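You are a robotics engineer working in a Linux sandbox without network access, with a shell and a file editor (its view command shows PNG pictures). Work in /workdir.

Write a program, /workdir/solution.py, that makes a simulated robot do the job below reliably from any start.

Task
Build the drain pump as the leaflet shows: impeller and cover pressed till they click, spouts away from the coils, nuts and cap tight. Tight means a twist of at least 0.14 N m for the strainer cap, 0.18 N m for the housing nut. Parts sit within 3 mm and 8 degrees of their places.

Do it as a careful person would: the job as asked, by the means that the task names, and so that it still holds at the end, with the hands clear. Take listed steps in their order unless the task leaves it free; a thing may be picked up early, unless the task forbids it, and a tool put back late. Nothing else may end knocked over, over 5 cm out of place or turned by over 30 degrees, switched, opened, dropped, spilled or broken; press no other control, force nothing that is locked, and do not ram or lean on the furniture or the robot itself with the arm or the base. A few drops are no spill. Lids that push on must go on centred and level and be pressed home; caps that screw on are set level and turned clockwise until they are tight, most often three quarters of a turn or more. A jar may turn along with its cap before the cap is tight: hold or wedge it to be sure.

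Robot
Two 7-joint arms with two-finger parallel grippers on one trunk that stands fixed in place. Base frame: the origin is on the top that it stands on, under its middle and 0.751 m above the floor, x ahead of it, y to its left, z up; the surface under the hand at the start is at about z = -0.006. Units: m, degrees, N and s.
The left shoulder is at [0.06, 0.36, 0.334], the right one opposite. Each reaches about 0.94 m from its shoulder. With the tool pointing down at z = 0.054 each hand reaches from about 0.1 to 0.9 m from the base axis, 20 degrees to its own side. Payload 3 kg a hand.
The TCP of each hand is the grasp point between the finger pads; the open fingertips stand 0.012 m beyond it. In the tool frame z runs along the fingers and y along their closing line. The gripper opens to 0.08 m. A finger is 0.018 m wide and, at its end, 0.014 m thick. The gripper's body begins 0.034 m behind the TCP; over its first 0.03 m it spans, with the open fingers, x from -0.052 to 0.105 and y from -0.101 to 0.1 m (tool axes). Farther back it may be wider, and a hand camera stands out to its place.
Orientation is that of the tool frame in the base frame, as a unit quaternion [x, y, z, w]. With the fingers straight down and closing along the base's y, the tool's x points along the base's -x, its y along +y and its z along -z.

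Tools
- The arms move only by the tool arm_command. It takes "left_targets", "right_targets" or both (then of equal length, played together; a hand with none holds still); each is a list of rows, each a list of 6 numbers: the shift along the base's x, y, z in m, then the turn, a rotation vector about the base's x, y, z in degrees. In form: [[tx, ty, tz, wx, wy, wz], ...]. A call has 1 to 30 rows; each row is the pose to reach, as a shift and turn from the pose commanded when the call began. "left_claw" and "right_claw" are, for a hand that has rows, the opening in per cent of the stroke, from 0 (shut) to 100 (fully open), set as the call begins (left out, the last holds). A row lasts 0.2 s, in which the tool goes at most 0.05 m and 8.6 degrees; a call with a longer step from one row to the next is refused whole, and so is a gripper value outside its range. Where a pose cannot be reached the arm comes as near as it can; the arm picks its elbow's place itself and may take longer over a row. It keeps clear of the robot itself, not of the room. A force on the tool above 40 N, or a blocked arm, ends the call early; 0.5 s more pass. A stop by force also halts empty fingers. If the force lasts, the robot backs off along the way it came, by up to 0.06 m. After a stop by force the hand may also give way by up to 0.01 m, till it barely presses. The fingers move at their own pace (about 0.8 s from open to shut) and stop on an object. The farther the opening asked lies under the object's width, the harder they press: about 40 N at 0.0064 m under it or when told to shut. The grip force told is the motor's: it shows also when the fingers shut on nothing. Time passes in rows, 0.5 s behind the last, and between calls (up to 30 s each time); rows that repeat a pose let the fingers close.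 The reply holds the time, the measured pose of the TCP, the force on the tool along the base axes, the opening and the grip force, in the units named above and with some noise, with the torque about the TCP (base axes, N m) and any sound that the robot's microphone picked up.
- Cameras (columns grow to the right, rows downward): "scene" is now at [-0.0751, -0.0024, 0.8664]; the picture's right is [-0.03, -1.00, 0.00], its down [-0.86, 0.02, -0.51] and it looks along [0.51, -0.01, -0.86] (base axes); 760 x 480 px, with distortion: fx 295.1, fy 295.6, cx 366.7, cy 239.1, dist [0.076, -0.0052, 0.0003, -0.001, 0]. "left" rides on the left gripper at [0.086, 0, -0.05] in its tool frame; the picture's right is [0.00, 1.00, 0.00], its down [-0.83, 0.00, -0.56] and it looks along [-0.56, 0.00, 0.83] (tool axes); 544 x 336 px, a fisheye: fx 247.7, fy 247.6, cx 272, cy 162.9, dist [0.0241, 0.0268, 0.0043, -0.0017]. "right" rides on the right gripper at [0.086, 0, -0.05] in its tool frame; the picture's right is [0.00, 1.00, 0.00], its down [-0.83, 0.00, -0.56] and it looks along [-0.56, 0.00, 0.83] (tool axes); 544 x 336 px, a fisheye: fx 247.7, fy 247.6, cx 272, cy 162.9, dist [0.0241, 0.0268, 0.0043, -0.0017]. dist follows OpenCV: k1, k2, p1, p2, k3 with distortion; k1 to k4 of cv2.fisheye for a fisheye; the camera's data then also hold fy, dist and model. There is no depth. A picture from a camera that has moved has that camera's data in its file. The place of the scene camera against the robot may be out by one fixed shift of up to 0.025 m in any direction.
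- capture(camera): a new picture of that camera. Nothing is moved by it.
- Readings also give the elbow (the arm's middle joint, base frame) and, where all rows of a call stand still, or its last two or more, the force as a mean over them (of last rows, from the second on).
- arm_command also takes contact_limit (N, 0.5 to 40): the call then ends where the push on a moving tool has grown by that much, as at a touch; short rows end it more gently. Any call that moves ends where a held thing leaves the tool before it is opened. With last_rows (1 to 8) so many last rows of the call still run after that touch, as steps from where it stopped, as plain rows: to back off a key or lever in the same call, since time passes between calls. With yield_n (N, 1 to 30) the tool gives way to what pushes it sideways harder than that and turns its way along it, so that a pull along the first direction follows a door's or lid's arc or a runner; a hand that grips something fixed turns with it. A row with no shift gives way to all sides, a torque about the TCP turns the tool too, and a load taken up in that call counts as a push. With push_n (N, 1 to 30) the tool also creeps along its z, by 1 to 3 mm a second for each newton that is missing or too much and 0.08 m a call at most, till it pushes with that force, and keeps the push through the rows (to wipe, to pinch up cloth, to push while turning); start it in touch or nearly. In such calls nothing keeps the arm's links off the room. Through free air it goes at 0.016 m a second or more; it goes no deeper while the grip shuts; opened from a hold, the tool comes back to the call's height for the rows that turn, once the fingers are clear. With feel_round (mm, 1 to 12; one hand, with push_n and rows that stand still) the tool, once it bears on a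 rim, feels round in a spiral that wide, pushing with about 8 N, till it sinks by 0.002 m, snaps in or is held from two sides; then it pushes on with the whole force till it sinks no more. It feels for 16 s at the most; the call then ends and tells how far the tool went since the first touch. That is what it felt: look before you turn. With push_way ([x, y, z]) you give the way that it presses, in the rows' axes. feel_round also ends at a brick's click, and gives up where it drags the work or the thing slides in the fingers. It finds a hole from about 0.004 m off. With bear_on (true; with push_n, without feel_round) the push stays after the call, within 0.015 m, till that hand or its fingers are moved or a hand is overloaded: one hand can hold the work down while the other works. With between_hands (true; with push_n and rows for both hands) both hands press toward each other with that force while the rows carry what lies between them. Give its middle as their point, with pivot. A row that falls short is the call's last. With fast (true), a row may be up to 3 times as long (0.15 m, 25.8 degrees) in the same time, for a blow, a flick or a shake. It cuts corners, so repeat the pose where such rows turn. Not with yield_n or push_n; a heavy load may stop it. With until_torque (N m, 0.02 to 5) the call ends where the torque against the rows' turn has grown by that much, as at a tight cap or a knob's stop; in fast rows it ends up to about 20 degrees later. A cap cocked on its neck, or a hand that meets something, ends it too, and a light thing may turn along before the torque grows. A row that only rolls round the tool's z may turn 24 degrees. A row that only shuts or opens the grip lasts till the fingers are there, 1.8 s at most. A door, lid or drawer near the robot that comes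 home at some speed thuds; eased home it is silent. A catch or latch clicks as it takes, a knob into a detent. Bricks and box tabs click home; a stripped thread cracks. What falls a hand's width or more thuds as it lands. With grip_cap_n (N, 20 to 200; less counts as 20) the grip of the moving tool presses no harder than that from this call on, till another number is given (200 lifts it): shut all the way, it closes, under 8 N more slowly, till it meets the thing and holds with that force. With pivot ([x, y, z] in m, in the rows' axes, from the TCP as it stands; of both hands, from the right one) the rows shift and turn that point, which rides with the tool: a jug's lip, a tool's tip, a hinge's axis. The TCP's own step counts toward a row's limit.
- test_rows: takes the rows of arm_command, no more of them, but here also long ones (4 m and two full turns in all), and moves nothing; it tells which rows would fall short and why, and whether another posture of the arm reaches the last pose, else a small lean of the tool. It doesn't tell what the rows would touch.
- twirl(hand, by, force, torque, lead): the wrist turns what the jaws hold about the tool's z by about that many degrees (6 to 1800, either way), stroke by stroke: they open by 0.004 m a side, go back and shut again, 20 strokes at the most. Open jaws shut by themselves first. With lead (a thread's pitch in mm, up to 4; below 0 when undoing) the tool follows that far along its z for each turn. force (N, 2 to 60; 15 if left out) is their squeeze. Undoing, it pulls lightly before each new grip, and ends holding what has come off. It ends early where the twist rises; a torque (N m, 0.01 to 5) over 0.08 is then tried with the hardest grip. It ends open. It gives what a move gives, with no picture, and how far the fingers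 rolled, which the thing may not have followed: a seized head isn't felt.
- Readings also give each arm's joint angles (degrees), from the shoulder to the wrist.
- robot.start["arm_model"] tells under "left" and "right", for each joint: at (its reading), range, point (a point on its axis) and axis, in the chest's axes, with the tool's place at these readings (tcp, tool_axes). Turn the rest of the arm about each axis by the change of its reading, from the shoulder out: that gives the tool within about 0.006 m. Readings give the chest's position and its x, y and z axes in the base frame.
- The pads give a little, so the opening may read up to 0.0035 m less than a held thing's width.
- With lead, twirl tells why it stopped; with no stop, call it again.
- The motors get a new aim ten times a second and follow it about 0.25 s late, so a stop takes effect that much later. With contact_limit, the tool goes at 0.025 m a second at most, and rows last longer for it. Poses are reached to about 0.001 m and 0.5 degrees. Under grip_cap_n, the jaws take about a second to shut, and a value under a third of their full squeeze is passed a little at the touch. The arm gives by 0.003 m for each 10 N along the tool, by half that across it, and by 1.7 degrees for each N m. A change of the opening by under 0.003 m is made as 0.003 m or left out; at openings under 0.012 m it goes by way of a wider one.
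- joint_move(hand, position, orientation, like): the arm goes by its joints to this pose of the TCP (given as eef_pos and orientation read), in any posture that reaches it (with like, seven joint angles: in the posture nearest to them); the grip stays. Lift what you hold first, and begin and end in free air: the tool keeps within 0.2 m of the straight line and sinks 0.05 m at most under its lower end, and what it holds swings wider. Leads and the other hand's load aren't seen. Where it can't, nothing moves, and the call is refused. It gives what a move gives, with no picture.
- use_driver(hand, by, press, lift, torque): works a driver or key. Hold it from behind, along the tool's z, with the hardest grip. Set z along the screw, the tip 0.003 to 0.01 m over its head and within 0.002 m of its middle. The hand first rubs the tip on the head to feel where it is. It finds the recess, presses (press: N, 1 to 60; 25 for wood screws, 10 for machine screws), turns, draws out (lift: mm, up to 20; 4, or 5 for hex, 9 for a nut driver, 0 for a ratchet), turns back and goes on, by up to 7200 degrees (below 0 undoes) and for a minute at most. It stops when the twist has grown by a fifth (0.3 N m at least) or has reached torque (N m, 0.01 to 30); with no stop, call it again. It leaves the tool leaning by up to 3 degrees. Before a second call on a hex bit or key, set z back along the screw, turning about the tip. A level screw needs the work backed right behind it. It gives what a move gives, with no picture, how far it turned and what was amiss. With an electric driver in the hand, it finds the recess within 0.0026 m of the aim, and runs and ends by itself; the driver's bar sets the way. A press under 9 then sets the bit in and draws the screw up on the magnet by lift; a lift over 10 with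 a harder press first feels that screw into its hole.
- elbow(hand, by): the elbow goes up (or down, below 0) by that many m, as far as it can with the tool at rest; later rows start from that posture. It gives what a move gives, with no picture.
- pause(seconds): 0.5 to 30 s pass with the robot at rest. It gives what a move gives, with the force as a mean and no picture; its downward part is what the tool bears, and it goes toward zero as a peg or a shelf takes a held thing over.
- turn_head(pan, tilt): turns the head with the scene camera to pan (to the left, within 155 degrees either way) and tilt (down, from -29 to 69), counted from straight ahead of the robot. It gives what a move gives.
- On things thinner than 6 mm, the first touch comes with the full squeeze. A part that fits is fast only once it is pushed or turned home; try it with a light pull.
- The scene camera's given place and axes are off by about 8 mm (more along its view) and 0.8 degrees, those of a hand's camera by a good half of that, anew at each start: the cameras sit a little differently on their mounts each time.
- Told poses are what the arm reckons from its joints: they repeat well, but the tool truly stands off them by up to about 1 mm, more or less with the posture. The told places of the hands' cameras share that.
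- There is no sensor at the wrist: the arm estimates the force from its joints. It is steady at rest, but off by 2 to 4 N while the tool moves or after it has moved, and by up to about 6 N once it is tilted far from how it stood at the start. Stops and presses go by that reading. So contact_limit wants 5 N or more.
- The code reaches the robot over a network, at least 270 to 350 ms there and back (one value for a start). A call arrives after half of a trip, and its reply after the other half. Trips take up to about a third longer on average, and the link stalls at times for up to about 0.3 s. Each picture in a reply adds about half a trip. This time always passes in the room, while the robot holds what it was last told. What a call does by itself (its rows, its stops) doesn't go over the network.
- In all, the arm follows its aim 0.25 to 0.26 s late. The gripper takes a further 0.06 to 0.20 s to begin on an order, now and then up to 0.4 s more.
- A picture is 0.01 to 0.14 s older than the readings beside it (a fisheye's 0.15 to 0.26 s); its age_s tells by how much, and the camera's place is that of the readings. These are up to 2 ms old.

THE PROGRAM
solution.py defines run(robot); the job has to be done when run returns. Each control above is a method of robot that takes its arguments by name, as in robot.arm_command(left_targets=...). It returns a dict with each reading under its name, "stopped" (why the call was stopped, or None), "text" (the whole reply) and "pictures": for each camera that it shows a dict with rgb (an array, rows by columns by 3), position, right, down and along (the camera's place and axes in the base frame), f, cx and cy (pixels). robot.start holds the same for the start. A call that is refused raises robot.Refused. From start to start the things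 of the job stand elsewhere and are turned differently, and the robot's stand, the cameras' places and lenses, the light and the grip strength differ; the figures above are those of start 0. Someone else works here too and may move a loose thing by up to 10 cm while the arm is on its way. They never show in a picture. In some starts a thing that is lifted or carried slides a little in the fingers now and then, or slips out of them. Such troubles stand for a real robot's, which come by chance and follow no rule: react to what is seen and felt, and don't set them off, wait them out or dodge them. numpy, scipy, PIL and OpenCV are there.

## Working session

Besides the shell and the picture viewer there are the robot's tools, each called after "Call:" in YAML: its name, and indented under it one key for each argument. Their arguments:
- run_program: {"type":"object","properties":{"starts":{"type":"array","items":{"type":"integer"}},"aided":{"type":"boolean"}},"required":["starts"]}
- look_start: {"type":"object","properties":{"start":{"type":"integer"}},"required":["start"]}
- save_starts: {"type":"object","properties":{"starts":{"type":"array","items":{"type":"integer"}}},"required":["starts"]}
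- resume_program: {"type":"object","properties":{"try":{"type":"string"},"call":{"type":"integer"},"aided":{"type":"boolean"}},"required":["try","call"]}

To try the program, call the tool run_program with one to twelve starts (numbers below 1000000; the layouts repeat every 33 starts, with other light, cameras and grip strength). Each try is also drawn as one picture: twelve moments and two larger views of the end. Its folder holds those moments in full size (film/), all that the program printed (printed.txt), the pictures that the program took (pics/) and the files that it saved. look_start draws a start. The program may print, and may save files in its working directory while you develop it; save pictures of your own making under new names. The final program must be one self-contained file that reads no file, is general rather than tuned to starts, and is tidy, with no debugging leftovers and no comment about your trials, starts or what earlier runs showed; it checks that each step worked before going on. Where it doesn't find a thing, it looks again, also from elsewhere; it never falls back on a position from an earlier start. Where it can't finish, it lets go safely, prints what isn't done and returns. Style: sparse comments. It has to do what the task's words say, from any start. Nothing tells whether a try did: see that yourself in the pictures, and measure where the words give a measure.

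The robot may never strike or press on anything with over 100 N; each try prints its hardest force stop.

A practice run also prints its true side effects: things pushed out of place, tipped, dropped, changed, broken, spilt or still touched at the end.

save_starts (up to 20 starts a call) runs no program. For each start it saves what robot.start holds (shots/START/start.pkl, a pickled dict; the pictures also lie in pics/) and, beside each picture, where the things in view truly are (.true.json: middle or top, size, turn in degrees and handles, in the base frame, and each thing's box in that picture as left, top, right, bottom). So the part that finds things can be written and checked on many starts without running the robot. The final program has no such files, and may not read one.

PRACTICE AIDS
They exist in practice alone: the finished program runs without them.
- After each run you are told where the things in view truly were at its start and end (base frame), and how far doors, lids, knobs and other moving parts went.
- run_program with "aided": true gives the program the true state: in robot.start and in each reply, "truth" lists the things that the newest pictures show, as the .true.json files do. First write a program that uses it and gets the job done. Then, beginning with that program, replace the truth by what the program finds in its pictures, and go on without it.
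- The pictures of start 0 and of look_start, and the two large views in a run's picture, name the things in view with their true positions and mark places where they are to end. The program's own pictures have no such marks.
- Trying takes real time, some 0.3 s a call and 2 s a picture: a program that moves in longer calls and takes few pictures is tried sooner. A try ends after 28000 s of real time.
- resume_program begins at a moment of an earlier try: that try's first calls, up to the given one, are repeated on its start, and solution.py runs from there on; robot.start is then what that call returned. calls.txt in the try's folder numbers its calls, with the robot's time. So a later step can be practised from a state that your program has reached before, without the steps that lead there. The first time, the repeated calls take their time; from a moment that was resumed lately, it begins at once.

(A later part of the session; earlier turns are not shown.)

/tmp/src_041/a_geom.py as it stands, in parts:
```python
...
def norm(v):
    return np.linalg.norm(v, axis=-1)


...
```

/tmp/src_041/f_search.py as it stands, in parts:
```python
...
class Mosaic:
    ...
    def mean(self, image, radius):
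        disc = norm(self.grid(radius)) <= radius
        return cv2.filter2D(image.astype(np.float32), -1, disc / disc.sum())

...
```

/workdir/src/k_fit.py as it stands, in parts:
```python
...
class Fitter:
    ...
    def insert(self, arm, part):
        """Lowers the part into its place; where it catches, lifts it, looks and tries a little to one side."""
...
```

View /workdir/runs/048_start203/film.png

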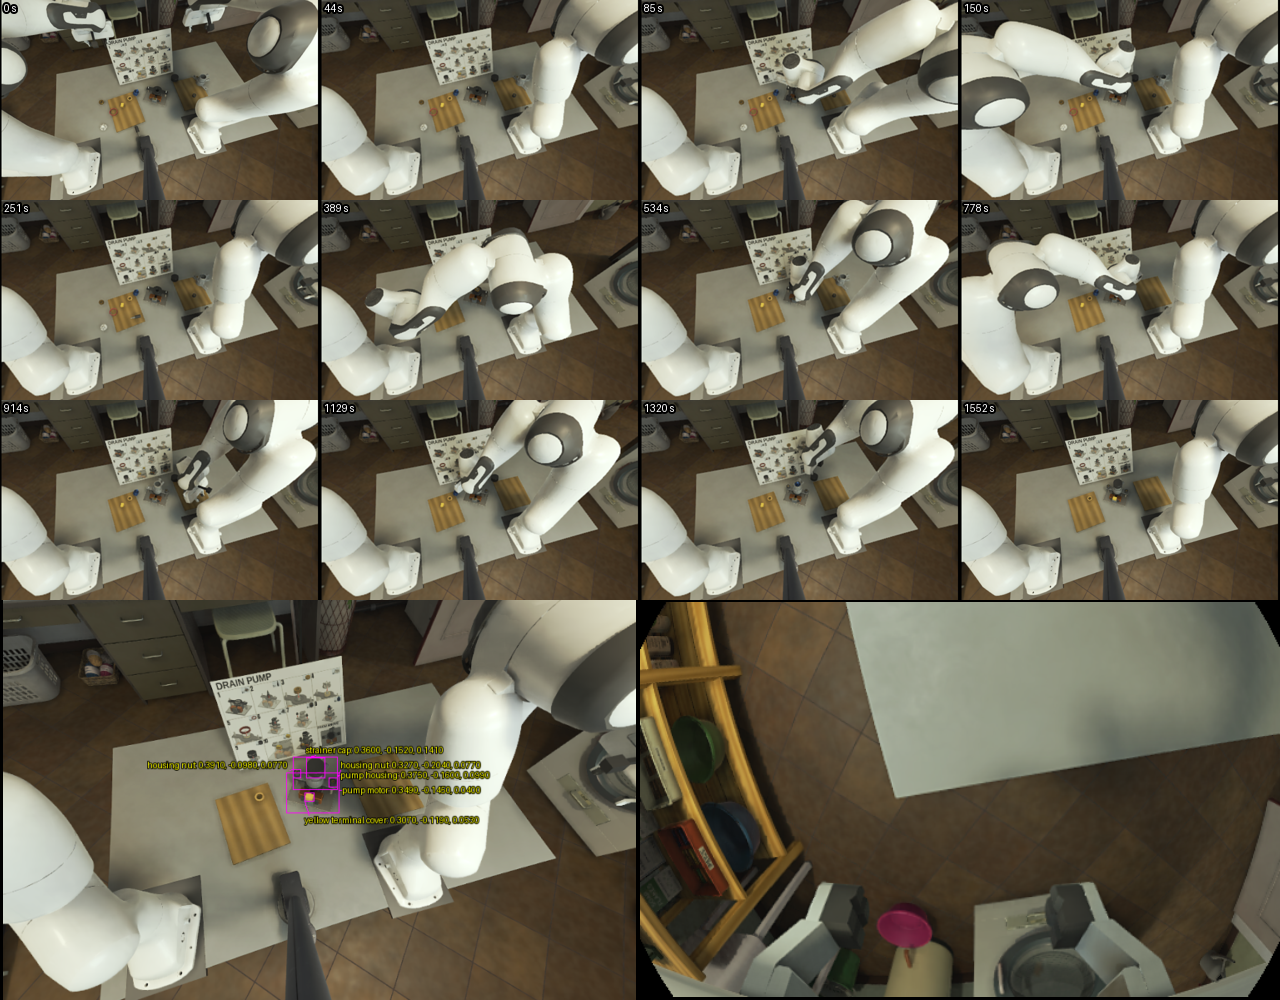

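```bash
cd /workdir; ls runs/048_start203; cat runs/048_start203/printed.txt; tail -30 runs/048_start203/calls.txt | cut -c1-260; cp solution.py dev/final_048.py
```

```text
calls.txt
film
film.png
pics
printed.txt
solution.py
second housing nut: the arm did not arrive: stopped in row 12 (right hand): the held thing left the tool; the commanded pose is now the measured one
strainer cap: lifting it was stopped
697 1494.7 s arm_command
698 1496.6 s joint_move
699 1499.0 s joint_move
700 1500.7 s joint_move
701 1501.1 s capture
702 1503.7 s arm_command
703 1505.0 s arm_command
704 1506.1 s arm_command
705 1507.9 s arm_command
706 1509.2 s arm_command
707 1510.6 s arm_command
708 1512.3 s arm_command
709 1514.6 s joint_move
710 1514.9 s capture
711 1518.2 s joint_move
712 1518.5 s capture
713 1522.5 s arm_command
714 1525.6 s joint_move
715 1528.3 s arm_command
716 1531.8 s arm_command
717 1532.8 s arm_command
718 1534.7 s arm_command
719 1536.7 s joint_move
720 1537.1 s capture
721 1540.4 s joint_move
722 1540.8 s capture
723 1544.5 s joint_move
724 1547.3 s joint_move
725 1550.4 s joint_move
726 1551.5 s joint_move
```

```bash
cd /workdir && ls runs/048_start203/pics | head -8; ls runs/048_start203/pics | wc -l; ls runs/048_start203/pics | tail -4; cat runs/048_start203/pics/$(ls runs/048_start203/pics | grep json | tail -1) | head -c 900; echo; grep -n "def pump_parts" -A22 src/h_cell.py
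python3 - <<'E'
import numpy as np
R={193:([0.351,0.069,0.031],114,[0.325,0.057,0.09],114,[0.34,0.064,0.131],[0.315,0.121,0.068],[0.365,0.007,0.068],[0.396,0.088,0.044],113),
194:([0.311,0.107,0.04],5,[0.309,0.137,0.099],5,[0.31,0.12,0.14],[0.371,0.125,0.077],[0.248,0.114,0.077],[0.315,0.058,0.053],-174),
195:([0.377,0.239,0.04],43,[0.357,0.26,0.099],44,[0.369,0.248,0.14],[0.323,0.206,0.077],[0.413,0.29,0.077],[0.41,0.204,0.053],44),
196:([0.286,0.078,0.03],-5,[0.288,0.108,0.089],-5,[0.287,0.091,0.131],[0.225,0.096,0.067],[0.349,0.084,0.067],[0.282,0.029,0.043],175),
197:([0.266,0.252,0.039],133,[0.245,0.232,0.098],133,[0.258,0.244,0.139],[0.215,0.289,0.076],[0.3,0.199,0.076],[0.302,0.286,0.052],-47),
198:([0.319,-0.038,0.035],136,[0.298,-0.06,0.094],136,[0.31,-0.048,0.136],[0.355,-0.09,0.072],[0.265,-0.005,0.072],[0.352,-0.003,0.048],137),
199:([0.269,-0.201,0.039],-154,[0.282,-0.228,0.098],-154,[0.274,-0.212,0.14],[0.33,-0.186,0.076],[0.218,-0.239,0.076],[0.248,-0.158,0.053],-155),
200:([0.275,-0.07,0.032],7,[0.272,-0.041,0.091],7,[0.274,-0.058,0.133],[0.212,-0.065,0.069],[0.335,-0.051,0.069],[0.281,-0.118,0.045],-173),
201:([0.365,-0.229,0.032],-123,[0.39,-0.244,0.091],-123,[0.376,-0.235,0.132],[0.409,-0.184,0.069],[0.341,-0.287,0.069],[0.324,-0.202,0.045],56),
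202:([0.268,0.095,0.035],-27,[0.283,0.121,0.094],-27,[0.275,0.106,0.136],[0.219,0.134,0.072],[0.329,0.077,0.072],[0.246,0.051,0.048],154),
203:([0.349,-0.145,0.04],-121,[0.375,-0.16,0.099],-121,[0.36,-0.152,0.141],[0.327,-0.204,0.077],[0.391,-0.098,0.077],[0.307,-0.119,0.053],59),
204:([0.346,0.154,0.03],-23,[0.358,0.181,0.089],-23,[0.351,0.165,0.131],[0.294,0.19,0.067],[0.408,0.141,0.067],[0.327,0.11,0.044],156)}
np.set_printoptions(precision=1,suppress=True)
for s,(m,y,h,hy,c,n1,n2,cv,cy) in R.items():
    a=np.radians(y); Q=np.array([[np.cos(a),np.sin(a),0],[-np.sin(a),np.cos(a),0],[0,0,1]])
    f=lambda p:Q@(np.subtract(p,m))*1000-(0,12.5,0)
    print(s,'housing',f(h)-(0,17,0),hy-y,'cap',f(c),'nuts',f(n1),f(n2),'cover',f(cv),(cy-y+90)%180-90)
E
```

```text
000_left.json
000_left.png
000_right.json
000_right.png
000_scene.json
000_scene.png
011_left.json
011_left.png
306
782_left.json
782_left.png
784_left.json
784_left.png
{"position": [0.2551, -0.0233, 0.2042], "right": [0.8892, 0.4576, -0.0024], "down": [0.3186, -0.6155, 0.7209], "along": [0.3284, -0.6417, -0.693], "f": 247.7, "cx": 272.0, "cy": 162.9, "fy": 247.6, "dist": [0.0241, 0.0268, 0.0043, -0.0017], "model": "fisheye", "age_s": 0.255}
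115:def pump_parts():
116-    """The parts in the leaflet's order."""
117-    nuts = [Part(f"{which} housing nut", NUT, (-0.95, 0.15, 0), 12.5, all_round(25), (13, 17), 80, 72, 66,
118-                 places=((-STUD, 0), (STUD, 0)), rights=14, twist=0.18, pitch=1) for which in ("first", "second")]
119-    return [
120-        Part("rotor", ROTOR, (-1, 0, 0.02), 14, all_round(12), (40, 63), 63, 25, 20, rights=4),
121-        Part("bearing", BEARING, (-0.5, 0.68, -0.12), 16, all_round(32), (4.5, 7.5), 86, 61.5, 60,
122-             snug=-np.inf, sunk=1.8, topples=False, push_gap=18),
123-        Part("impeller", IMPELLER, (0.15, 0.02, 0), 20, all_round(35)[::4], (4, 9), 86, 76.5, 74,
124-             period=60, clicks=True),
125-        Part("seal", SEAL, (-0.6, 0.7, 0.24), 26, all_round(6, (-23, 23)), (3.5, 5.5), 93, 90.5, 60,
126-             snug=1, slack=3.7, topples=False),
127-        Part("housing", HOUSING, (-0.6, 0, 0), 40, [g for g in all_round(48) if abs(g[0] % 180 - 90) < 20], (62, 30),
128-             80, 60.5, 60, period=360, keyed=True, by_eye=True, push_gap=34),
129-        *nuts,
130-        Part("strainer", STRAINER, (-0.95, -0.58, 0.06), 18, all_round(12), (37, 50), 138, 104, 101,
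131-             snug=4, slack=4.5, showing=STRAINER_STEM),
132-        Part("strainer cap", CAP, (-0.85, 0.02, 0.02), 28, all_round(56.5), (12, 17), 148, 132, 125.5,
133-             twist=0.14, pitch=3),
134-        Part("terminal cover", COVER, (0.08, 0.75, -0.24), 13, [(0, 18, 0), (90, 26, 0), (180, 18, 0), (270, 26, 0)],
135-             (5, 13), 54, 46, 44, places=((0, TERMINAL),), evident=0.58, period=180, keyed=True, clicks=True)]
136-
137-
193 housing [-0.4 -0.9 59. ] 0 cap [ -0.1  -0.4 100. ] nuts [62.1 -0.8 37. ] [-62.3  -0.1  37. ] cover [ -0.9 -61.3  13. ] -1
194 housing [ 0.6  0.6 59. ] 0 cap [  0.1   0.5 100. ] nuts [61.3  0.2 37. ] [-62.2  -0.   37. ] cover [ -0.3 -61.7  13. ] 1
195 housing [-0.3 -0.5 59. ] 1 cap [  0.3  -0.5 100. ] nuts [-62.    0.2  37. ] [61.1  0.2 37. ] cover [  0.3 -60.6  13. ] 1
196 housing [-0.6  0.6 59. ] 0 cap [ -0.1   0.5 101. ] nuts [-62.3   0.1  37. ] [62.2 -1.  37. ] cover [  0.3 -61.7  13. ] 0
197 housing [-0.3 -0.5 59. ] 0 cap [ -0.4  -1.2 100. ] nuts [61.8 -0.4 37. ] [-61.9  -1.2  37. ] cover [  0.3 -62.   13. ] 0
198 housing [-0.2  0.9 59. ] 0 cap [ -0.5   0.9 101. ] nuts [-62.   -0.1  37. ] [61.8  1.3 37. ] cover [  0.6 -60.6  13. ] 1
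199 housing [ 0.2  0.5 59. ] 0 cap [  0.3  -0.4 101. ] nuts [-61.4   0.8  37. ] [62.5 -0.7 37. ] cover [  0.  -60.4  14. ] -1
200 housing [ 0.6 -0.4 59. ] 0 cap [  0.5  -0.5 101. ] nuts [-61.9   0.1  37. ] [61.9 -1.  37. ] cover [  0.1 -60.9  13. ] 0
201 housing [-1.  -0.4 59. ] 0 cap [ -1.  -0. 100.] nuts [-61.7  -0.1  37. ] [61.7 -1.  37. ] cover [ -0.3 -61.6  13. ] -1
202 housing [ 1.6  0.5 59. ] 0 cap [  1.2   0.5 101. ] nuts [-61.4   0.   37. ] [62.5 -0.8 37. ] cover [  0.4 -61.7  13. ] 1
203 housing [-0.5  0.5 59. ] 0 cap [  0.3   0.5 101. ] nuts [61.9 -1.  37. ] [-61.9  -0.7  37. ] cover [ -0.7 -61.9  13. ] 0
204 housing [ 0.5  0.  59. ] 0 cap [  0.3  -0.4 101. ] nuts [-61.9   0.3  37. ] [62.2 -0.2 37. ] cover [ -0.3 -60.4  14. ] -1
```

```bash
cd /workdir && cat > dev/inner.py <<'E'
import sys, json, glob, numpy as np, cv2
M={193:([0.351,0.069,0.031],114),194:([0.311,0.107,0.04],5),195:([0.377,0.239,0.04],43),196:([0.288,0.076,0.03],-2),197:([0.267,0.253,0.039],135),198:([0.321,-0.039,0.035],139),199:([0.268,-0.201,0.039],-154),200:([0.276,-0.076,0.032],9),201:([0.367,-0.224,0.032],-124),202:([0.273,0.098,0.035],-26),203:([0.349,-0.144,0.04],-121),204:([0.348,0.156,0.03],-19)}
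rows=[]
for s,(m,y) in M.items():
    a=np.radians(y); base=np.array(m)+[-np.sin(a)*.0125,np.cos(a)*.0125,-.040]
    out=[]
    for f in sorted(glob.glob(f'runs/048_start{s}/pics/*t.json')):
        j=json.load(open(f)); P=np.array(j['position']); R=np.array([j['right'],j['down'],j['along']])
        d=np.array([0,-.15,1]); d/=np.linalg.norm(d)
        T=P+.17*(d@R)-base
        if np.linalg.norm(T[:2])<.008 and .05<T[2]<.17:
            c=R@(base+[0,0,T[2]]-P); 
            uv,_=cv2.fisheye.projectPoints(c.reshape(1,1,3),np.zeros(3),np.zeros(3),np.array([[j['f'],0,j['cx']],[0,j['fy'],j['cy']],[0,0,1]]),np.array(j['dist']))
            u,v=uv.ravel().round().astype(int); im=cv2.imread(f[:-4]+'png')[v-62:v+62,u-62:u+62].copy()
            cv2.putText(im,f'{s} {T[2]*1000:.0f}',(2,10),0,.38,(0,255,255),1); out.append((T[2],im))
    low=[i for z,i in out if z<.1]; high=[i for z,i in out if z>=.1]
    print(s,[round(z*1000) for z,_ in out])
    rows.append(np.hstack([low[0],low[5],low[9],low[-2],low[-1],high[-6]]))
cv2.imwrite('v/inner048.png',np.hstack([np.vstack(rows[:6]),np.vstack(rows[6:])]))
E
python3 dev/inner.py
```

```text
193 [78, 93, 92, 79, 77, 80, 78, 100, 98, 98, 96, 104, 102, 76, 142, 143, 157, 159, 165, 164, 163, 165]
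194 [85, 85, 66, 67, 66, 65, 97, 97, 96, 95, 93, 93, 66, 66, 132, 132, 148, 148, 155, 155, 153, 154]
195 [77, 96, 79, 78, 79, 99, 98, 103, 102, 75, 143, 156, 155, 157, 157, 157, 157]Traceback (most recent call last):
  File "/workdir/dev/inner.py", line 18, in <module>
    rows.append(np.hstack([low[0],low[5],low[9],low[-2],low[-1],high[-6]]))
                                         ~~~^^^
IndexError: list index out of range
```

View /workdir/v/inner048.png

```text
The path /workdir/v/inner048.png does not exist. Please provide a valid path.
```

```bash
cd /workdir && python3 - <<'E'
s=open('dev/inner.py').read()
s=s.replace("<.008 and .05","<.02 and .04").replace("c=R@(base+[0,0,T[2]]-P); ","c=d.copy()")
a=s.index("    low=")
s=s[:a]+"""    print(s,[round(z*1000) for z,_ in out])
    ims=[i for _,i in out][1::2][:12]; ims+=[ims[0]*0]*(12-len(ims))
    rows.append(np.hstack(ims))
cv2.imwrite('v/inner048.png',np.vstack(rows))
"""
open('dev/inner.py','w').write(s)
E
python3 dev/inner.py
```

```text
193 [80, 81, 81, 79, 78, 71, 93, 92, 79, 77, 80, 78, 100, 98, 98, 96, 104, 102, 76, 75, 142, 143, 157, 159, 165, 164, 163, 165]
194 [66, 74, 80, 78, 85, 85, 66, 67, 66, 65, 97, 97, 96, 95, 93, 93, 66, 66, 132, 132, 148, 148, 103, 155, 155, 153, 154]
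195 [70, 78, 78, 77, 96, 94, 79, 78, 79, 79, 99, 98, 98, 97, 103, 102, 75, 74, 84, 63, 55, 143, 143, 156, 155, 102, 157, 157, 157, 157]
196 [75, 81, 81, 83, 81, 78, 97, 97, 74, 74, 71, 72, 93, 93, 91, 92, 97, 97, 68, 68, 84, 62, 54, 62, 55, 139, 139, 137, 138, 160, 159, 102, 167, 165, 166, 165]
197 [64, 70, 70, 70, 79, 78, 77, 82, 85, 85, 83, 64, 68, 71, 73, 86, 89, 90, 88, 94, 97, 66, 68, 84, 63, 55, 134, 136, 144, 149, 102, 157, 155, 158, 154]
198 [77, 71, 77, 77, 78, 96, 95, 79, 78, 77, 76, 96, 97, 93, 96, 100, 102, 71, 73, 85, 63, 55, 139, 141, 157, 156, 103, 167, 167, 164, 163]
199 [82, 80, 80, 72, 78, 78, 81, 91, 92, 73, 73, 72, 72, 94, 94, 92, 93, 99, 100, 69, 70, 139, 139, 138, 139, 152, 153, 167, 165, 156, 158, 158, 159]
200 [75, 66, 74, 80, 81, 93, 92, 76, 75, 75, 76, 96, 96, 94, 94, 95, 97, 69, 71, 136, 138, 135, 137, 155, 155, 103, 163, 162, 161, 162]
201 [89, 81, 87, 68, 75, 69, 91, 90, 73, 73, 72, 72, 93, 94, 93, 93, 98, 98, 71, 71, 150, 150, 165, 163, 103, 161, 160, 160, 159]
202 [71, 78, 72, 78, 72, 78, 87, 90, 70, 74, 71, 73, 89, 90, 88, 90, 94, 95, 67, 68, 84, 62, 55, 62, 54, 62, 54, 136, 137, 52, 150, 149, 156, 157, 156, 157]
203 [81, 73, 81, 81, 72, 78, 78, 92, 92, 77, 77, 76, 76, 97, 96, 96, 96, 101, 101, 87, 86, 74, 74, 141, 141, 157, 156, 163, 162, 163, 162]
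204 [78, 87, 78, 72, 77, 82, 84, 66, 67, 66, 67, 85, 88, 85, 86, 91, 93, 62, 64, 84, 63, 55, 130, 132, 145, 147, 102, 152, 153, 151, 152]
```

View /workdir/v/inner048.png

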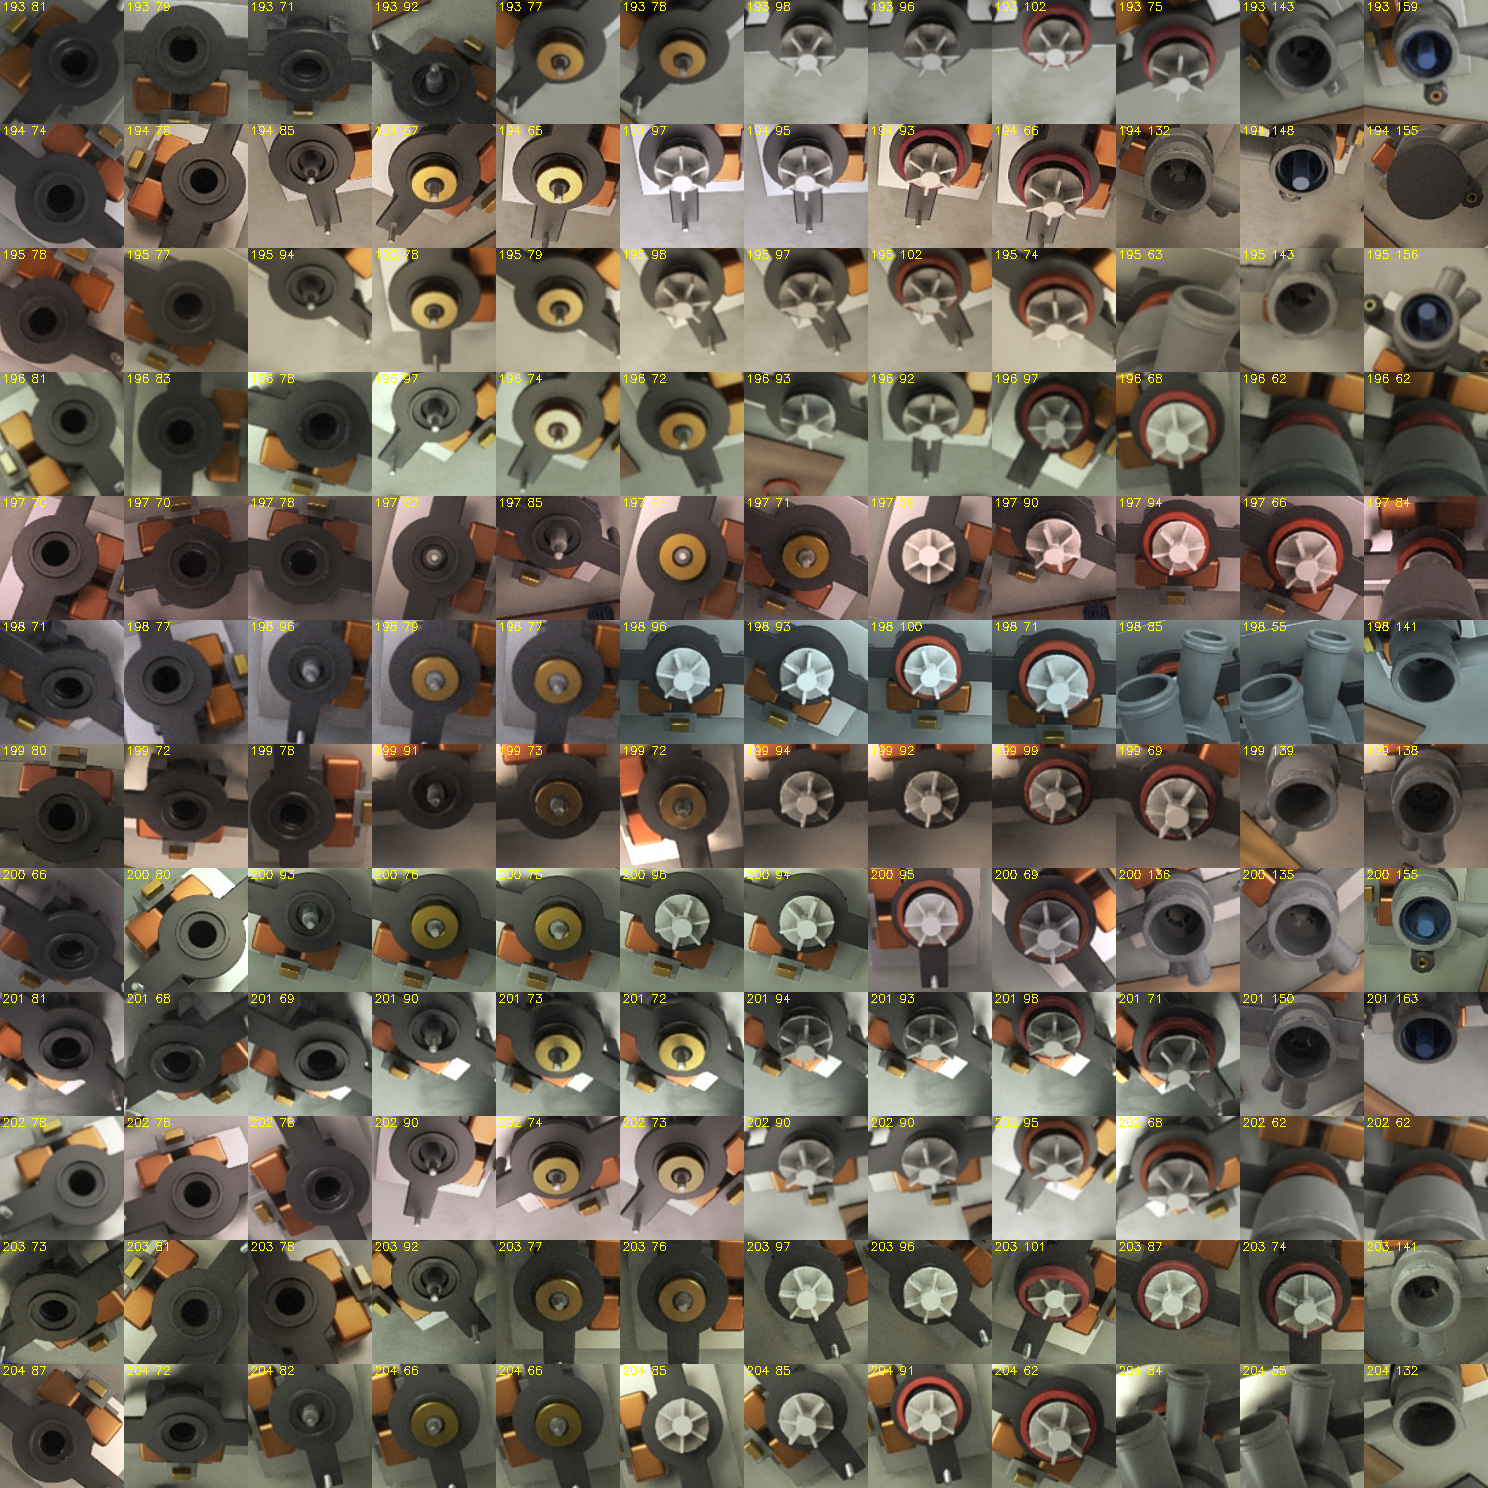

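```bash
cd /workdir && python3 - <<'E'
s=open('dev/inner.py').read()
a=s.index("    print(s,[round")
s=s[:a]+"""    high=[i for z,i in out if z>.125]
    rows.append(np.vstack([high[-5],high[-1]]))
cv2.imwrite('v/strainer048.png',np.hstack(rows))
"""
exec(s)
E
```

```text
(no output)
```

View /workdir/v/strainer048.png

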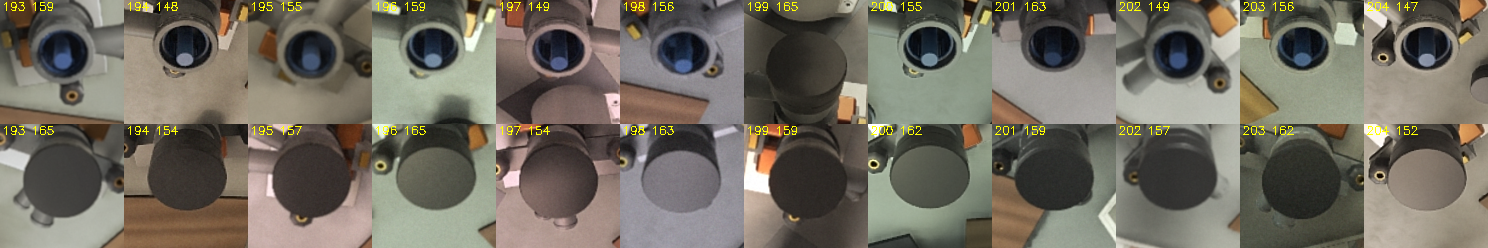

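Call:
run_program:
  starts: [205,206,207,208,209,210,211,212,213,214,215,216]
  aided: false

```text
start 205: the program ran to its end; ended at 1467 s after 689 calls; force stops 0; side effects: none; picture: runs/049_start205/film.png
truly, at the start (base frame, m): pump motor middle [0.274, 0.05, 0.031], turned 13.0 degrees; magnet rotor middle [0.2, 0.434, 0.024], turned -126.0 degrees; brass bearing middle [0.349, 0.225, 0.005], turned 31.0 degrees; red pump seal middle [0.349, 0.356, 0.004], turned 26.0 degrees; pump housing middle [0.412, -0.261, 0.038], turned 142.0 degrees; blue strainer middle [0.355, 0.28, 0.024], turned -88.0 degrees; white impeller middle [0.457, 0.198, 0.0], turned -48.0 degrees; strainer cap middle [0.272, -0.109, 0.014], turned 121.0 degrees; housing nut middle [0.261, -0.283, 0.01], turned -29.0 degrees; housing nut middle [0.197, -0.306, 0.002], turned -106.0 degrees; yellow terminal cover middle [0.283, 0.302, 0.008], turned -104.0 degrees; pump leaflet middle [0.615, 0.144, 0.124], turned -84.0 degrees; rotor board middle [0.316, 0.311, 0.001], turned -88.0 degrees; housing board middle [0.336, -0.198, -0.005], turned -88.0 degrees
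truly, at the end (base frame, m): pump motor middle [0.274, 0.051, 0.031], turned 13.0 degrees; pump housing middle [0.269, 0.08, 0.09], turned 13.0 degrees; strainer cap middle [0.272, 0.063, 0.132], turned 104.0 degrees; housing nut middle [0.332, 0.077, 0.068], turned -9.0 degrees; housing nut middle [0.211, 0.05, 0.068], turned -121.0 degrees; yellow terminal cover middle [0.285, 0.004, 0.044], turned -167.0 degrees
seal: it is not home

start 206: the program ran to its end; ended at 1787 s after 835 calls; force stops 0; side effects: none; picture: runs/049_start206/film.png
truly, at the start (base frame, m): pump motor middle [0.348, 0.045, 0.039], turned -68.0 degrees; magnet rotor middle [0.124, 0.217, 0.009], turned -93.0 degrees; brass bearing middle [0.268, 0.221, 0.013], turned 123.0 degrees; red pump seal middle [0.33, 0.368, 0.012], turned -127.0 degrees; pump housing middle [0.379, -0.276, 0.046], turned 168.0 degrees; blue strainer middle [0.379, 0.284, 0.032], turned 9.0 degrees; white impeller middle [0.423, 0.403, 0.013], turned -87.0 degrees; strainer cap middle [0.204, -0.138, 0.022], turned 110.0 degrees; housing nut middle [0.005, -0.188, 0.01], turned -101.0 degrees; housing nut middle [0.205, -0.242, 0.018], turned -54.0 degrees; yellow terminal cover middle [0.223, 0.317, 0.016], turned 166.0 degrees; pump leaflet middle [0.567, 0.148, 0.132], turned -96.0 degrees; housing board middle [0.305, -0.223, 0.003], turned -95.0 degrees; rotor board middle [0.297, 0.299, 0.009], turned -94.0 degrees
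truly, at the end (base frame, m): pump motor middle [0.35, 0.045, 0.039], turned -67.0 degrees; pump housing middle [0.378, 0.056, 0.098], turned -67.0 degrees; strainer cap middle [0.362, 0.049, 0.14], turned -149.0 degrees; housing nut middle [0.386, -0.007, 0.076], turned 126.0 degrees; housing nut middle [0.338, 0.107, 0.076], turned 161.0 degrees; yellow terminal cover middle [0.306, 0.026, 0.053], turned 113.0 degrees
impeller: it is no longer where it was
second housing nut: the arm cannot go that way

start 207: the program ran to its end; ended at 2539 s after 1146 calls; force stops 0; side effects: none; picture: runs/049_start207/film.png
truly, at the start (base frame, m): pump motor middle [0.252, 0.212, 0.033], turned 103.0 degrees; magnet rotor middle [0.383, 0.398, 0.034], turned -19.0 degrees; brass bearing middle [0.315, 0.434, 0.007], turned -45.0 degrees; red pump seal middle [0.311, 0.571, 0.005], turned 68.0 degrees; pump housing middle [0.435, -0.096, 0.04], turned -110.0 degrees; blue strainer middle [0.456, 0.516, 0.023], turned -114.0 degrees; white impeller middle [0.172, 0.535, 0.002], turned 30.0 degrees; strainer cap middle [0.418, 0.103, 0.007], turned -113.0 degrees; housing nut middle [0.153, 0.058, 0.005], turned -173.0 degrees; housing nut middle [0.285, -0.116, 0.012], turned 124.0 degrees; yellow terminal cover middle [0.267, 0.472, 0.01], turned 110.0 degrees; pump leaflet middle [0.585, 0.224, 0.126], turned -89.0 degrees; rotor board middle [0.32, 0.495, 0.003], turned -96.0 degrees; housing board middle [0.304, -0.042, -0.003], turned -73.0 degrees
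truly, at the end (base frame, m): pump motor middle [0.252, 0.213, 0.033], turned 102.0 degrees; pump housing middle [0.223, 0.206, 0.092], turned 102.0 degrees; strainer cap middle [0.24, 0.21, 0.133], turned -19.0 degrees; housing nut middle [0.227, 0.271, 0.07], turned 168.0 degrees; housing nut middle [0.253, 0.15, 0.07], turned 122.0 degrees; yellow terminal cover middle [0.299, 0.223, 0.046], turned 103.0 degrees
first housing nut: no free way for the arm
first housing nut: no free way for the arm
second housing nut: it was not found
strainer cap: lifting it was stopped

start 208: the program ran to its end; ended at 1470 s after 688 calls; force stops 0; side effects: none; picture: runs/049_start208/film.png
truly, at the start (base frame, m): pump motor middle [0.318, 0.205, 0.034], turned -16.0 degrees; magnet rotor middle [0.18, 0.454, 0.027], turned 11.0 degrees; brass bearing middle [0.191, 0.593, 0.0], turned 39.0 degrees; red pump seal middle [0.332, 0.525, 0.007], turned -175.0 degrees; pump housing middle [0.343, 0.024, 0.041], turned -82.0 degrees; blue strainer middle [0.454, 0.352, 0.019], turned 137.0 degrees; white impeller middle [0.265, 0.618, 0.003], turned -144.0 degrees; strainer cap middle [0.328, -0.146, 0.013], turned -91.0 degrees; housing nut middle [0.115, -0.055, 0.005], turned 119.0 degrees; housing nut middle [0.247, -0.061, 0.013], turned -80.0 degrees; yellow terminal cover middle [0.262, 0.494, 0.011], turned 80.0 degrees; pump leaflet middle [0.589, 0.149, 0.127], turned -95.0 degrees; rotor board middle [0.327, 0.487, 0.004], turned -93.0 degrees; housing board middle [0.297, -0.022, -0.002], turned -93.0 degrees
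truly, at the end (base frame, m): pump motor middle [0.323, 0.205, 0.034], turned -14.0 degrees; pump housing middle [0.33, 0.234, 0.093], turned -14.0 degrees; strainer cap middle [0.326, 0.217, 0.135], turned -41.0 degrees; housing nut middle [0.386, 0.203, 0.071], turned 161.0 degrees; housing nut middle [0.266, 0.232, 0.071], turned 8.0 degrees; yellow terminal cover middle [0.311, 0.158, 0.047], turned -14.0 degrees

start 209: the program ran to its end; ended at 1932 s after 826 calls; force stops 0; side effects: none; picture: runs/049_start209/film.png
truly, at the start (base frame, m): pump motor middle [0.311, 0.139, 0.04], turned 142.0 degrees; magnet rotor middle [0.176, 0.312, 0.01], turned 75.0 degrees; brass bearing middle [0.496, 0.335, 0.006], turned -15.0 degrees; red pump seal middle [0.261, 0.471, 0.011], turned 172.0 degrees; pump housing middle [0.418, -0.234, 0.047], turned -144.0 degrees; blue strainer middle [0.21, 0.372, 0.029], turned -70.0 degrees; white impeller middle [0.417, 0.369, 0.017], turned 171.0 degrees; strainer cap middle [0.216, -0.072, 0.022], turned 116.0 degrees; housing nut middle [0.145, -0.176, 0.011], turned 11.0 degrees; housing nut middle [0.284, -0.189, 0.019], turned -3.0 degrees; yellow terminal cover middle [0.361, 0.467, 0.013], turned 39.0 degrees; pump leaflet middle [0.633, 0.068, 0.132], turned -100.0 degrees; rotor board middle [0.344, 0.361, 0.01], turned -100.0 degrees; housing board middle [0.32, -0.139, 0.004], turned -92.0 degrees
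truly, at the end (base frame, m): pump motor middle [0.311, 0.139, 0.04], turned 143.0 degrees; pump housing middle [0.294, 0.115, 0.099], turned 144.0 degrees; strainer cap middle [0.304, 0.129, 0.14], turned 110.0 degrees; housing nut middle [0.353, 0.091, 0.077], turned 91.0 degrees; housing nut middle [0.254, 0.166, 0.077], turned 85.0 degrees; yellow terminal cover middle [0.34, 0.177, 0.053], turned 142.0 degrees
rotor: lifting it was stopped
bearing: the arm did not arrive: stopped (left hand): the held thing left the tool; the commanded pose is now the measured one
strainer: the arm did not arrive: stopped (right hand): the held thing left the tool; the commanded pose is now the measured one

start 210: the program ran to its end; ended at 1520 s after 741 calls; force stops 0; side effects: none; picture: runs/049_start210/film.png
truly, at the start (base frame, m): pump motor middle [0.325, 0.014, 0.034], turned 123.0 degrees; magnet rotor middle [0.405, 0.41, 0.004], turned -1.0 degrees; brass bearing middle [0.368, 0.2, 0.008], turned -52.0 degrees; red pump seal middle [0.326, 0.279, 0.006], turned 78.0 degrees; pump housing middle [0.334, -0.31, 0.041], turned 166.0 degrees; blue strainer middle [0.234, 0.207, 0.027], turned 77.0 degrees; white impeller middle [0.465, 0.287, 0.003], turned 126.0 degrees; strainer cap middle [0.165, -0.145, 0.016], turned 36.0 degrees; housing nut middle [0.147, -0.244, 0.013], turned 163.0 degrees; housing nut middle [0.229, -0.199, 0.013], turned -160.0 degrees; yellow terminal cover middle [0.261, 0.4, 0.007], turned 86.0 degrees; pump leaflet middle [0.592, 0.005, 0.126], turned -97.0 degrees; rotor board middle [0.315, 0.288, 0.004], turned -97.0 degrees
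truly, at the end (base frame, m): pump motor middle [0.326, 0.014, 0.034], turned 121.0 degrees; pump housing middle [0.3, -0.001, 0.093], turned 122.0 degrees; strainer cap middle [0.315, 0.008, 0.134], turned 96.0 degrees; housing nut middle [0.347, -0.045, 0.071], turned 90.0 degrees; housing nut middle [0.283, 0.061, 0.071], turned 57.0 degrees; yellow terminal cover middle [0.367, 0.039, 0.047], turned 121.0 degrees
seal: it is not home

start 211: the program ran to its end; ended at 1571 s after 725 calls; force stops 1, the hardest at 40 N; side effects: none; picture: runs/049_start211/film.png
truly, at the start (base frame, m): pump motor middle [0.313, -0.116, 0.039], turned 15.0 degrees; magnet rotor middle [0.447, 0.173, 0.04], turned -119.0 degrees; brass bearing middle [0.3, 0.311, 0.005], turned -50.0 degrees; red pump seal middle [0.338, 0.22, 0.012], turned 42.0 degrees; pump housing middle [0.455, -0.398, 0.046], turned 152.0 degrees; blue strainer middle [0.467, 0.083, 0.028], turned -122.0 degrees; white impeller middle [0.261, 0.106, 0.016], turned 158.0 degrees; strainer cap middle [0.319, -0.257, 0.022], turned 33.0 degrees; housing nut middle [0.313, -0.399, 0.018], turned 159.0 degrees; housing nut middle [0.221, -0.365, 0.012], turned -75.0 degrees; yellow terminal cover middle [0.223, 0.287, 0.012], turned 84.0 degrees; pump leaflet middle [0.627, 0.052, 0.132], turned -86.0 degrees; rotor board middle [0.343, 0.189, 0.009], turned -85.0 degrees; housing board middle [0.364, -0.321, 0.003], turned -82.0 degrees
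truly, at the end (base frame, m): pump motor middle [0.312, -0.117, 0.039], turned 16.0 degrees; pump housing middle [0.303, -0.088, 0.098], turned 16.0 degrees; strainer cap middle [0.308, -0.105, 0.14], turned -24.0 degrees; housing nut middle [0.368, -0.088, 0.076], turned 87.0 degrees; housing nut middle [0.249, -0.122, 0.076], turned -147.0 degrees; yellow terminal cover middle [0.325, -0.163, 0.052], turned -163.0 degrees

start 212: the program ran to its end; ended at 1561 s after 723 calls; force stops 0; side effects: none; picture: runs/049_start212/film.png
truly, at the start (base frame, m): pump motor middle [0.308, -0.219, 0.032], turned 83.0 degrees; magnet rotor middle [0.47, -0.048, 0.002], turned 91.0 degrees; brass bearing middle [0.414, 0.178, -0.002], turned -161.0 degrees; red pump seal middle [0.302, 0.106, 0.004], turned 92.0 degrees; pump housing middle [0.501, -0.527, 0.039], turned 38.0 degrees; blue strainer middle [0.418, 0.036, 0.025], turned -123.0 degrees; white impeller middle [0.286, -0.044, 0.009], turned -36.0 degrees; strainer cap middle [0.487, -0.358, 0.013], turned 122.0 degrees; housing nut middle [0.259, -0.501, 0.003], turned 115.0 degrees; housing nut middle [0.199, -0.489, 0.003], turned 3.0 degrees; yellow terminal cover middle [0.207, 0.033, 0.009], turned -92.0 degrees; housing board middle [0.411, -0.476, -0.004], turned -68.0 degrees; pump leaflet middle [0.642, -0.065, 0.125], turned -85.0 degrees; rotor board middle [0.305, 0.025, 0.002], turned -89.0 degrees
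truly, at the end (base frame, m): pump motor middle [0.308, -0.219, 0.032], turned 83.0 degrees; pump housing middle [0.279, -0.216, 0.091], turned 83.0 degrees; strainer cap middle [0.296, -0.218, 0.132], turned 115.0 degrees; housing nut middle [0.288, -0.279, 0.069], turned 75.0 degrees; housing nut middle [0.303, -0.156, 0.069], turned 67.0 degrees; yellow terminal cover middle [0.356, -0.225, 0.045], turned -97.0 degrees
seal: it is not home

start 213: the program ran to its end; ended at 2052 s after 957 calls; force stops 0; side effects: none; picture: runs/049_start213/film.png
truly, at the start (base frame, m): pump motor middle [0.293, 0.063, 0.032], turned -78.0 degrees; magnet rotor middle [0.205, 0.228, 0.025], turned -119.0 degrees; brass bearing middle [0.472, 0.354, 0.006], turned 41.0 degrees; red pump seal middle [0.25, 0.436, 0.001], turned -84.0 degrees; pump housing middle [0.324, -0.312, 0.039], turned -126.0 degrees; blue strainer middle [0.319, 0.241, 0.025], turned -60.0 degrees; white impeller middle [0.437, 0.213, 0.009], turned 172.0 degrees; strainer cap middle [0.369, -0.174, 0.015], turned 28.0 degrees; housing nut middle [0.067, -0.163, 0.003], turned -46.0 degrees; housing nut middle [0.147, -0.195, 0.003], turned 148.0 degrees; yellow terminal cover middle [0.279, 0.315, 0.009], turned -145.0 degrees; pump leaflet middle [0.611, -0.042, 0.125], turned -96.0 degrees; rotor board middle [0.35, 0.308, 0.002], turned -95.0 degrees
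truly, at the end (base frame, m): pump motor middle [0.294, 0.064, 0.032], turned -81.0 degrees; pump housing middle [0.323, 0.069, 0.091], turned -80.0 degrees; blue strainer middle [0.306, 0.065, 0.118], turned -79.0 degrees; strainer cap middle [0.306, 0.066, 0.133], turned -147.0 degrees; housing nut middle [0.316, 0.005, 0.069], turned -99.0 degrees; housing nut middle [0.296, 0.127, 0.069], turned 50.0 degrees; yellow terminal cover middle [0.246, 0.056, 0.045], turned 99.0 degrees
first housing nut: the arm did not arrive: stopped in row 7 (left hand): the held thing left the tool; the commanded pose is now the measured one
first housing nut: the fingers did not get round it
first housing nut: the fingers did not get round it
first housing nut: the fingers did not get round it
first housing nut: the fingers did not get round it
first housing nut: the fingers did not get round it
first housing nut: the fingers did not get round it
strainer: the arm did not arrive: stopped (right hand): the held thing left the tool; the commanded pose is now the measured one
strainer cap: the arm did not arrive: stopped (left hand): the held thing left the tool; the commanded pose is now the measured one

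start 214: the program ran to its end; ended at 1432 s after 676 calls; force stops 0; side effects: none; picture: runs/049_start214/film.png
truly, at the start (base frame, m): pump motor middle [0.331, -0.216, 0.039], turned 176.0 degrees; magnet rotor middle [0.357, -0.059, 0.04], turned -54.0 degrees; brass bearing middle [0.26, 0.138, 0.005], turned 155.0 degrees; red pump seal middle [0.234, 0.023, 0.011], turned 167.0 degrees; pump housing middle [0.37, -0.568, 0.046], turned 75.0 degrees; blue strainer middle [0.385, 0.011, 0.032], turned 22.0 degrees; white impeller middle [0.131, 0.107, 0.013], turned -18.0 degrees; strainer cap middle [0.24, -0.436, 0.021], turned -84.0 degrees; housing nut middle [0.166, -0.562, 0.01], turned -18.0 degrees; housing nut middle [0.191, -0.618, 0.01], turned 110.0 degrees; yellow terminal cover middle [0.19, 0.096, 0.016], turned 131.0 degrees; pump leaflet middle [0.554, -0.157, 0.131], turned -81.0 degrees; rotor board middle [0.265, 0.014, 0.009], turned -86.0 degrees
truly, at the end (base frame, m): pump motor middle [0.33, -0.217, 0.039], turned 177.0 degrees; pump housing middle [0.328, -0.247, 0.098], turned 176.0 degrees; strainer cap middle [0.329, -0.23, 0.139], turned -56.0 degrees; housing nut middle [0.267, -0.226, 0.076], turned 20.0 degrees; yellow terminal cover middle [0.332, -0.169, 0.052], turned 176.0 degrees

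start 215: the program ran to its end; ended at 1582 s after 734 calls; force stops 1, the hardest at 40 N; side effects: none; picture: runs/049_start215/film.png
truly, at the start (base frame, m): pump motor middle [0.326, 0.116, 0.039], turned 16.0 degrees; magnet rotor middle [0.373, 0.293, 0.04], turned -27.0 degrees; brass bearing middle [0.438, 0.336, 0.013], turned -10.0 degrees; red pump seal middle [0.398, 0.458, 0.009], turned -43.0 degrees; pump housing middle [0.412, -0.112, 0.046], turned -30.0 degrees; blue strainer middle [0.247, 0.326, 0.032], turned 40.0 degrees; white impeller middle [0.24, 0.448, 0.014], turned -129.0 degrees; strainer cap middle [0.218, -0.045, 0.02], turned 110.0 degrees; housing nut middle [0.21, -0.221, 0.018], turned 41.0 degrees; housing nut middle [0.153, -0.134, 0.01], turned 23.0 degrees; yellow terminal cover middle [0.323, 0.484, 0.008], turned 8.0 degrees; pump leaflet middle [0.625, 0.213, 0.132], turned -90.0 degrees; rotor board middle [0.359, 0.349, 0.009], turned -96.0 degrees
truly, at the end (base frame, m): pump motor middle [0.326, 0.117, 0.039], turned 16.0 degrees; pump housing middle [0.318, 0.145, 0.098], turned 16.0 degrees; strainer cap middle [0.323, 0.129, 0.14], turned 29.0 degrees; housing nut middle [0.263, 0.112, 0.076], turned -7.0 degrees; housing nut middle [0.382, 0.146, 0.076], turned -2.0 degrees; yellow terminal cover middle [0.339, 0.07, 0.052], turned -164.0 degrees
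impeller: the fingers did not close on it properly

start 216: the program ran to its end; ended at 1639 s after 730 calls; force stops 0; side effects: none; picture: runs/049_start216/film.png
truly, at the start (base frame, m): pump motor middle [0.334, 0.117, 0.038], turned -53.0 degrees; magnet rotor middle [0.34, 0.287, 0.039], turned -109.0 degrees; brass bearing middle [0.442, 0.273, 0.004], turned 55.0 degrees; red pump seal middle [0.295, 0.346, 0.01], turned 8.0 degrees; pump housing middle [0.418, -0.09, 0.045], turned -68.0 degrees; blue strainer middle [0.286, 0.261, 0.031], turned 129.0 degrees; white impeller middle [0.393, 0.377, 0.015], turned 152.0 degrees; strainer cap middle [0.309, -0.152, 0.02], turned 95.0 degrees; housing nut middle [0.076, -0.187, 0.009], turned 7.0 degrees; housing nut middle [0.298, -0.247, 0.017], turned 123.0 degrees; yellow terminal cover middle [0.27, 0.449, 0.007], turned 13.0 degrees; pump leaflet middle [0.622, 0.087, 0.13], turned -89.0 degrees; rotor board middle [0.301, 0.33, 0.008], turned -89.0 degrees; housing board middle [0.315, -0.174, 0.002], turned -86.0 degrees
truly, at the end (base frame, m): pump motor middle [0.334, 0.117, 0.038], turned -53.0 degrees; pump housing middle [0.357, 0.134, 0.097], turned -53.0 degrees; strainer cap middle [0.344, 0.124, 0.138], turned 72.0 degrees; housing nut middle [0.382, 0.075, 0.075], turned -75.0 degrees; housing nut middle [0.307, 0.174, 0.075], turned 32.0 degrees; yellow terminal cover middle [0.295, 0.088, 0.051], turned -53.0 degrees
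housing: lifting it was stopped
second housing nut: the arm did not arrive: stopped (left hand): the held thing left the tool; the commanded pose is now the measured one
```

```bash
cd /workdir && cat > dev/inner.py <<'E'
import sys, json, glob, numpy as np, cv2
def crops(run,s,m,y,off=(0,0),tol=.02,half=50):
    a=np.radians(y); Q=np.array([[np.cos(a),-np.sin(a),0],[np.sin(a),np.cos(a),0],[0,0,1]]); base=np.array(m)+Q@[off[0],off[1]+.0125,-.040]
    out=[]
    for f in sorted(glob.glob(f'runs/{run}_start{s}/pics/*t.json'),key=lambda f:int(f.split('/')[-1].split('_')[0])):
        j=json.load(open(f)); P=np.array(j['position']); R=np.array([j['right'],j['down'],j['along']])
        d=np.array([0,-.15,1]); d/=np.linalg.norm(d)
        T=P+.17*(d@R)-base
        if np.linalg.norm(T[:2])<tol and .04<T[2]<.175:
            u,v=int(j['cx']),int(j['cy']-37); im=cv2.imread(f[:-4]+'png')[v-half:v+half,u-half:u+half].copy()
            cv2.putText(im,f'{s} {f.split("/")[-1][:-5]}',(2,10),0,.35,(0,255,255),1); out.append((T[2],im,f))
    return out
def sheet(run,M,name):
    rows=[]
    for s,(m,y) in M.items():
        out=crops(run,s,m,y); k=next(i for i,o in enumerate(out) if o[0]>.125); high=[o for o in out if o[0]>.125]
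        def red(o): im=o[1].astype(float); return ((im[...,2]>1.5*im[...,1])&(im[...,1]<1.35*im[...,0])).sum()
        def blue(o): im=o[1].astype(float); return (im[...,0]>1.5*im[...,2]+5).sum()
        seal=[o for o in out[:k] if red(o)>150 and o[1][40:60,40:60].mean()>95][-1:] or [out[k-1]]
        tiles=[seal[0],max(high,key=blue),high[-1]]+[crops(run,s,m,y,off)[-1] for off in ((-.062,0),(.062,0),(0,-.061))]
        rows.append(np.hstack([t[1] for t in tiles]))
    h=(len(rows)+1)//2; rows+=[rows[0]*0]*(2*h-len(rows))
    cv2.imwrite(name,np.hstack([np.vstack(rows[:h]),np.vstack(rows[h:])]))
E
python3 - <<'E'
import sys; sys.path.insert(0,'dev')
from inner import *
M={205:([0.274,0.051,0.031],13),206:([0.35,0.045,0.039],-67),207:([0.252,0.213,0.033],102),208:([0.323,0.205,0.034],-14),209:([0.311,0.139,0.04],143),210:([0.326,0.014,0.034],121),211:([0.312,-0.117,0.039],16),212:([0.308,-0.219,0.032],83),213:([0.294,0.064,0.032],-81),214:([0.33,-0.217,0.039],177),215:([0.326,0.117,0.039],16),216:([0.334,0.117,0.038],-53)}
sheet('049',M,'v/inner049.png'); sheet('048',{199:([0.268,-0.201,0.039],-154)},'v/t.png')
cv2.imwrite('v/inner049.png',np.vstack([cv2.imread('v/inner049.png'),cv2.imread('v/t.png')]))
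E
grep -n -i "stop" runs/049_start211/calls.txt runs/049_start215/calls.txt | head
```

```text
(no output)
```

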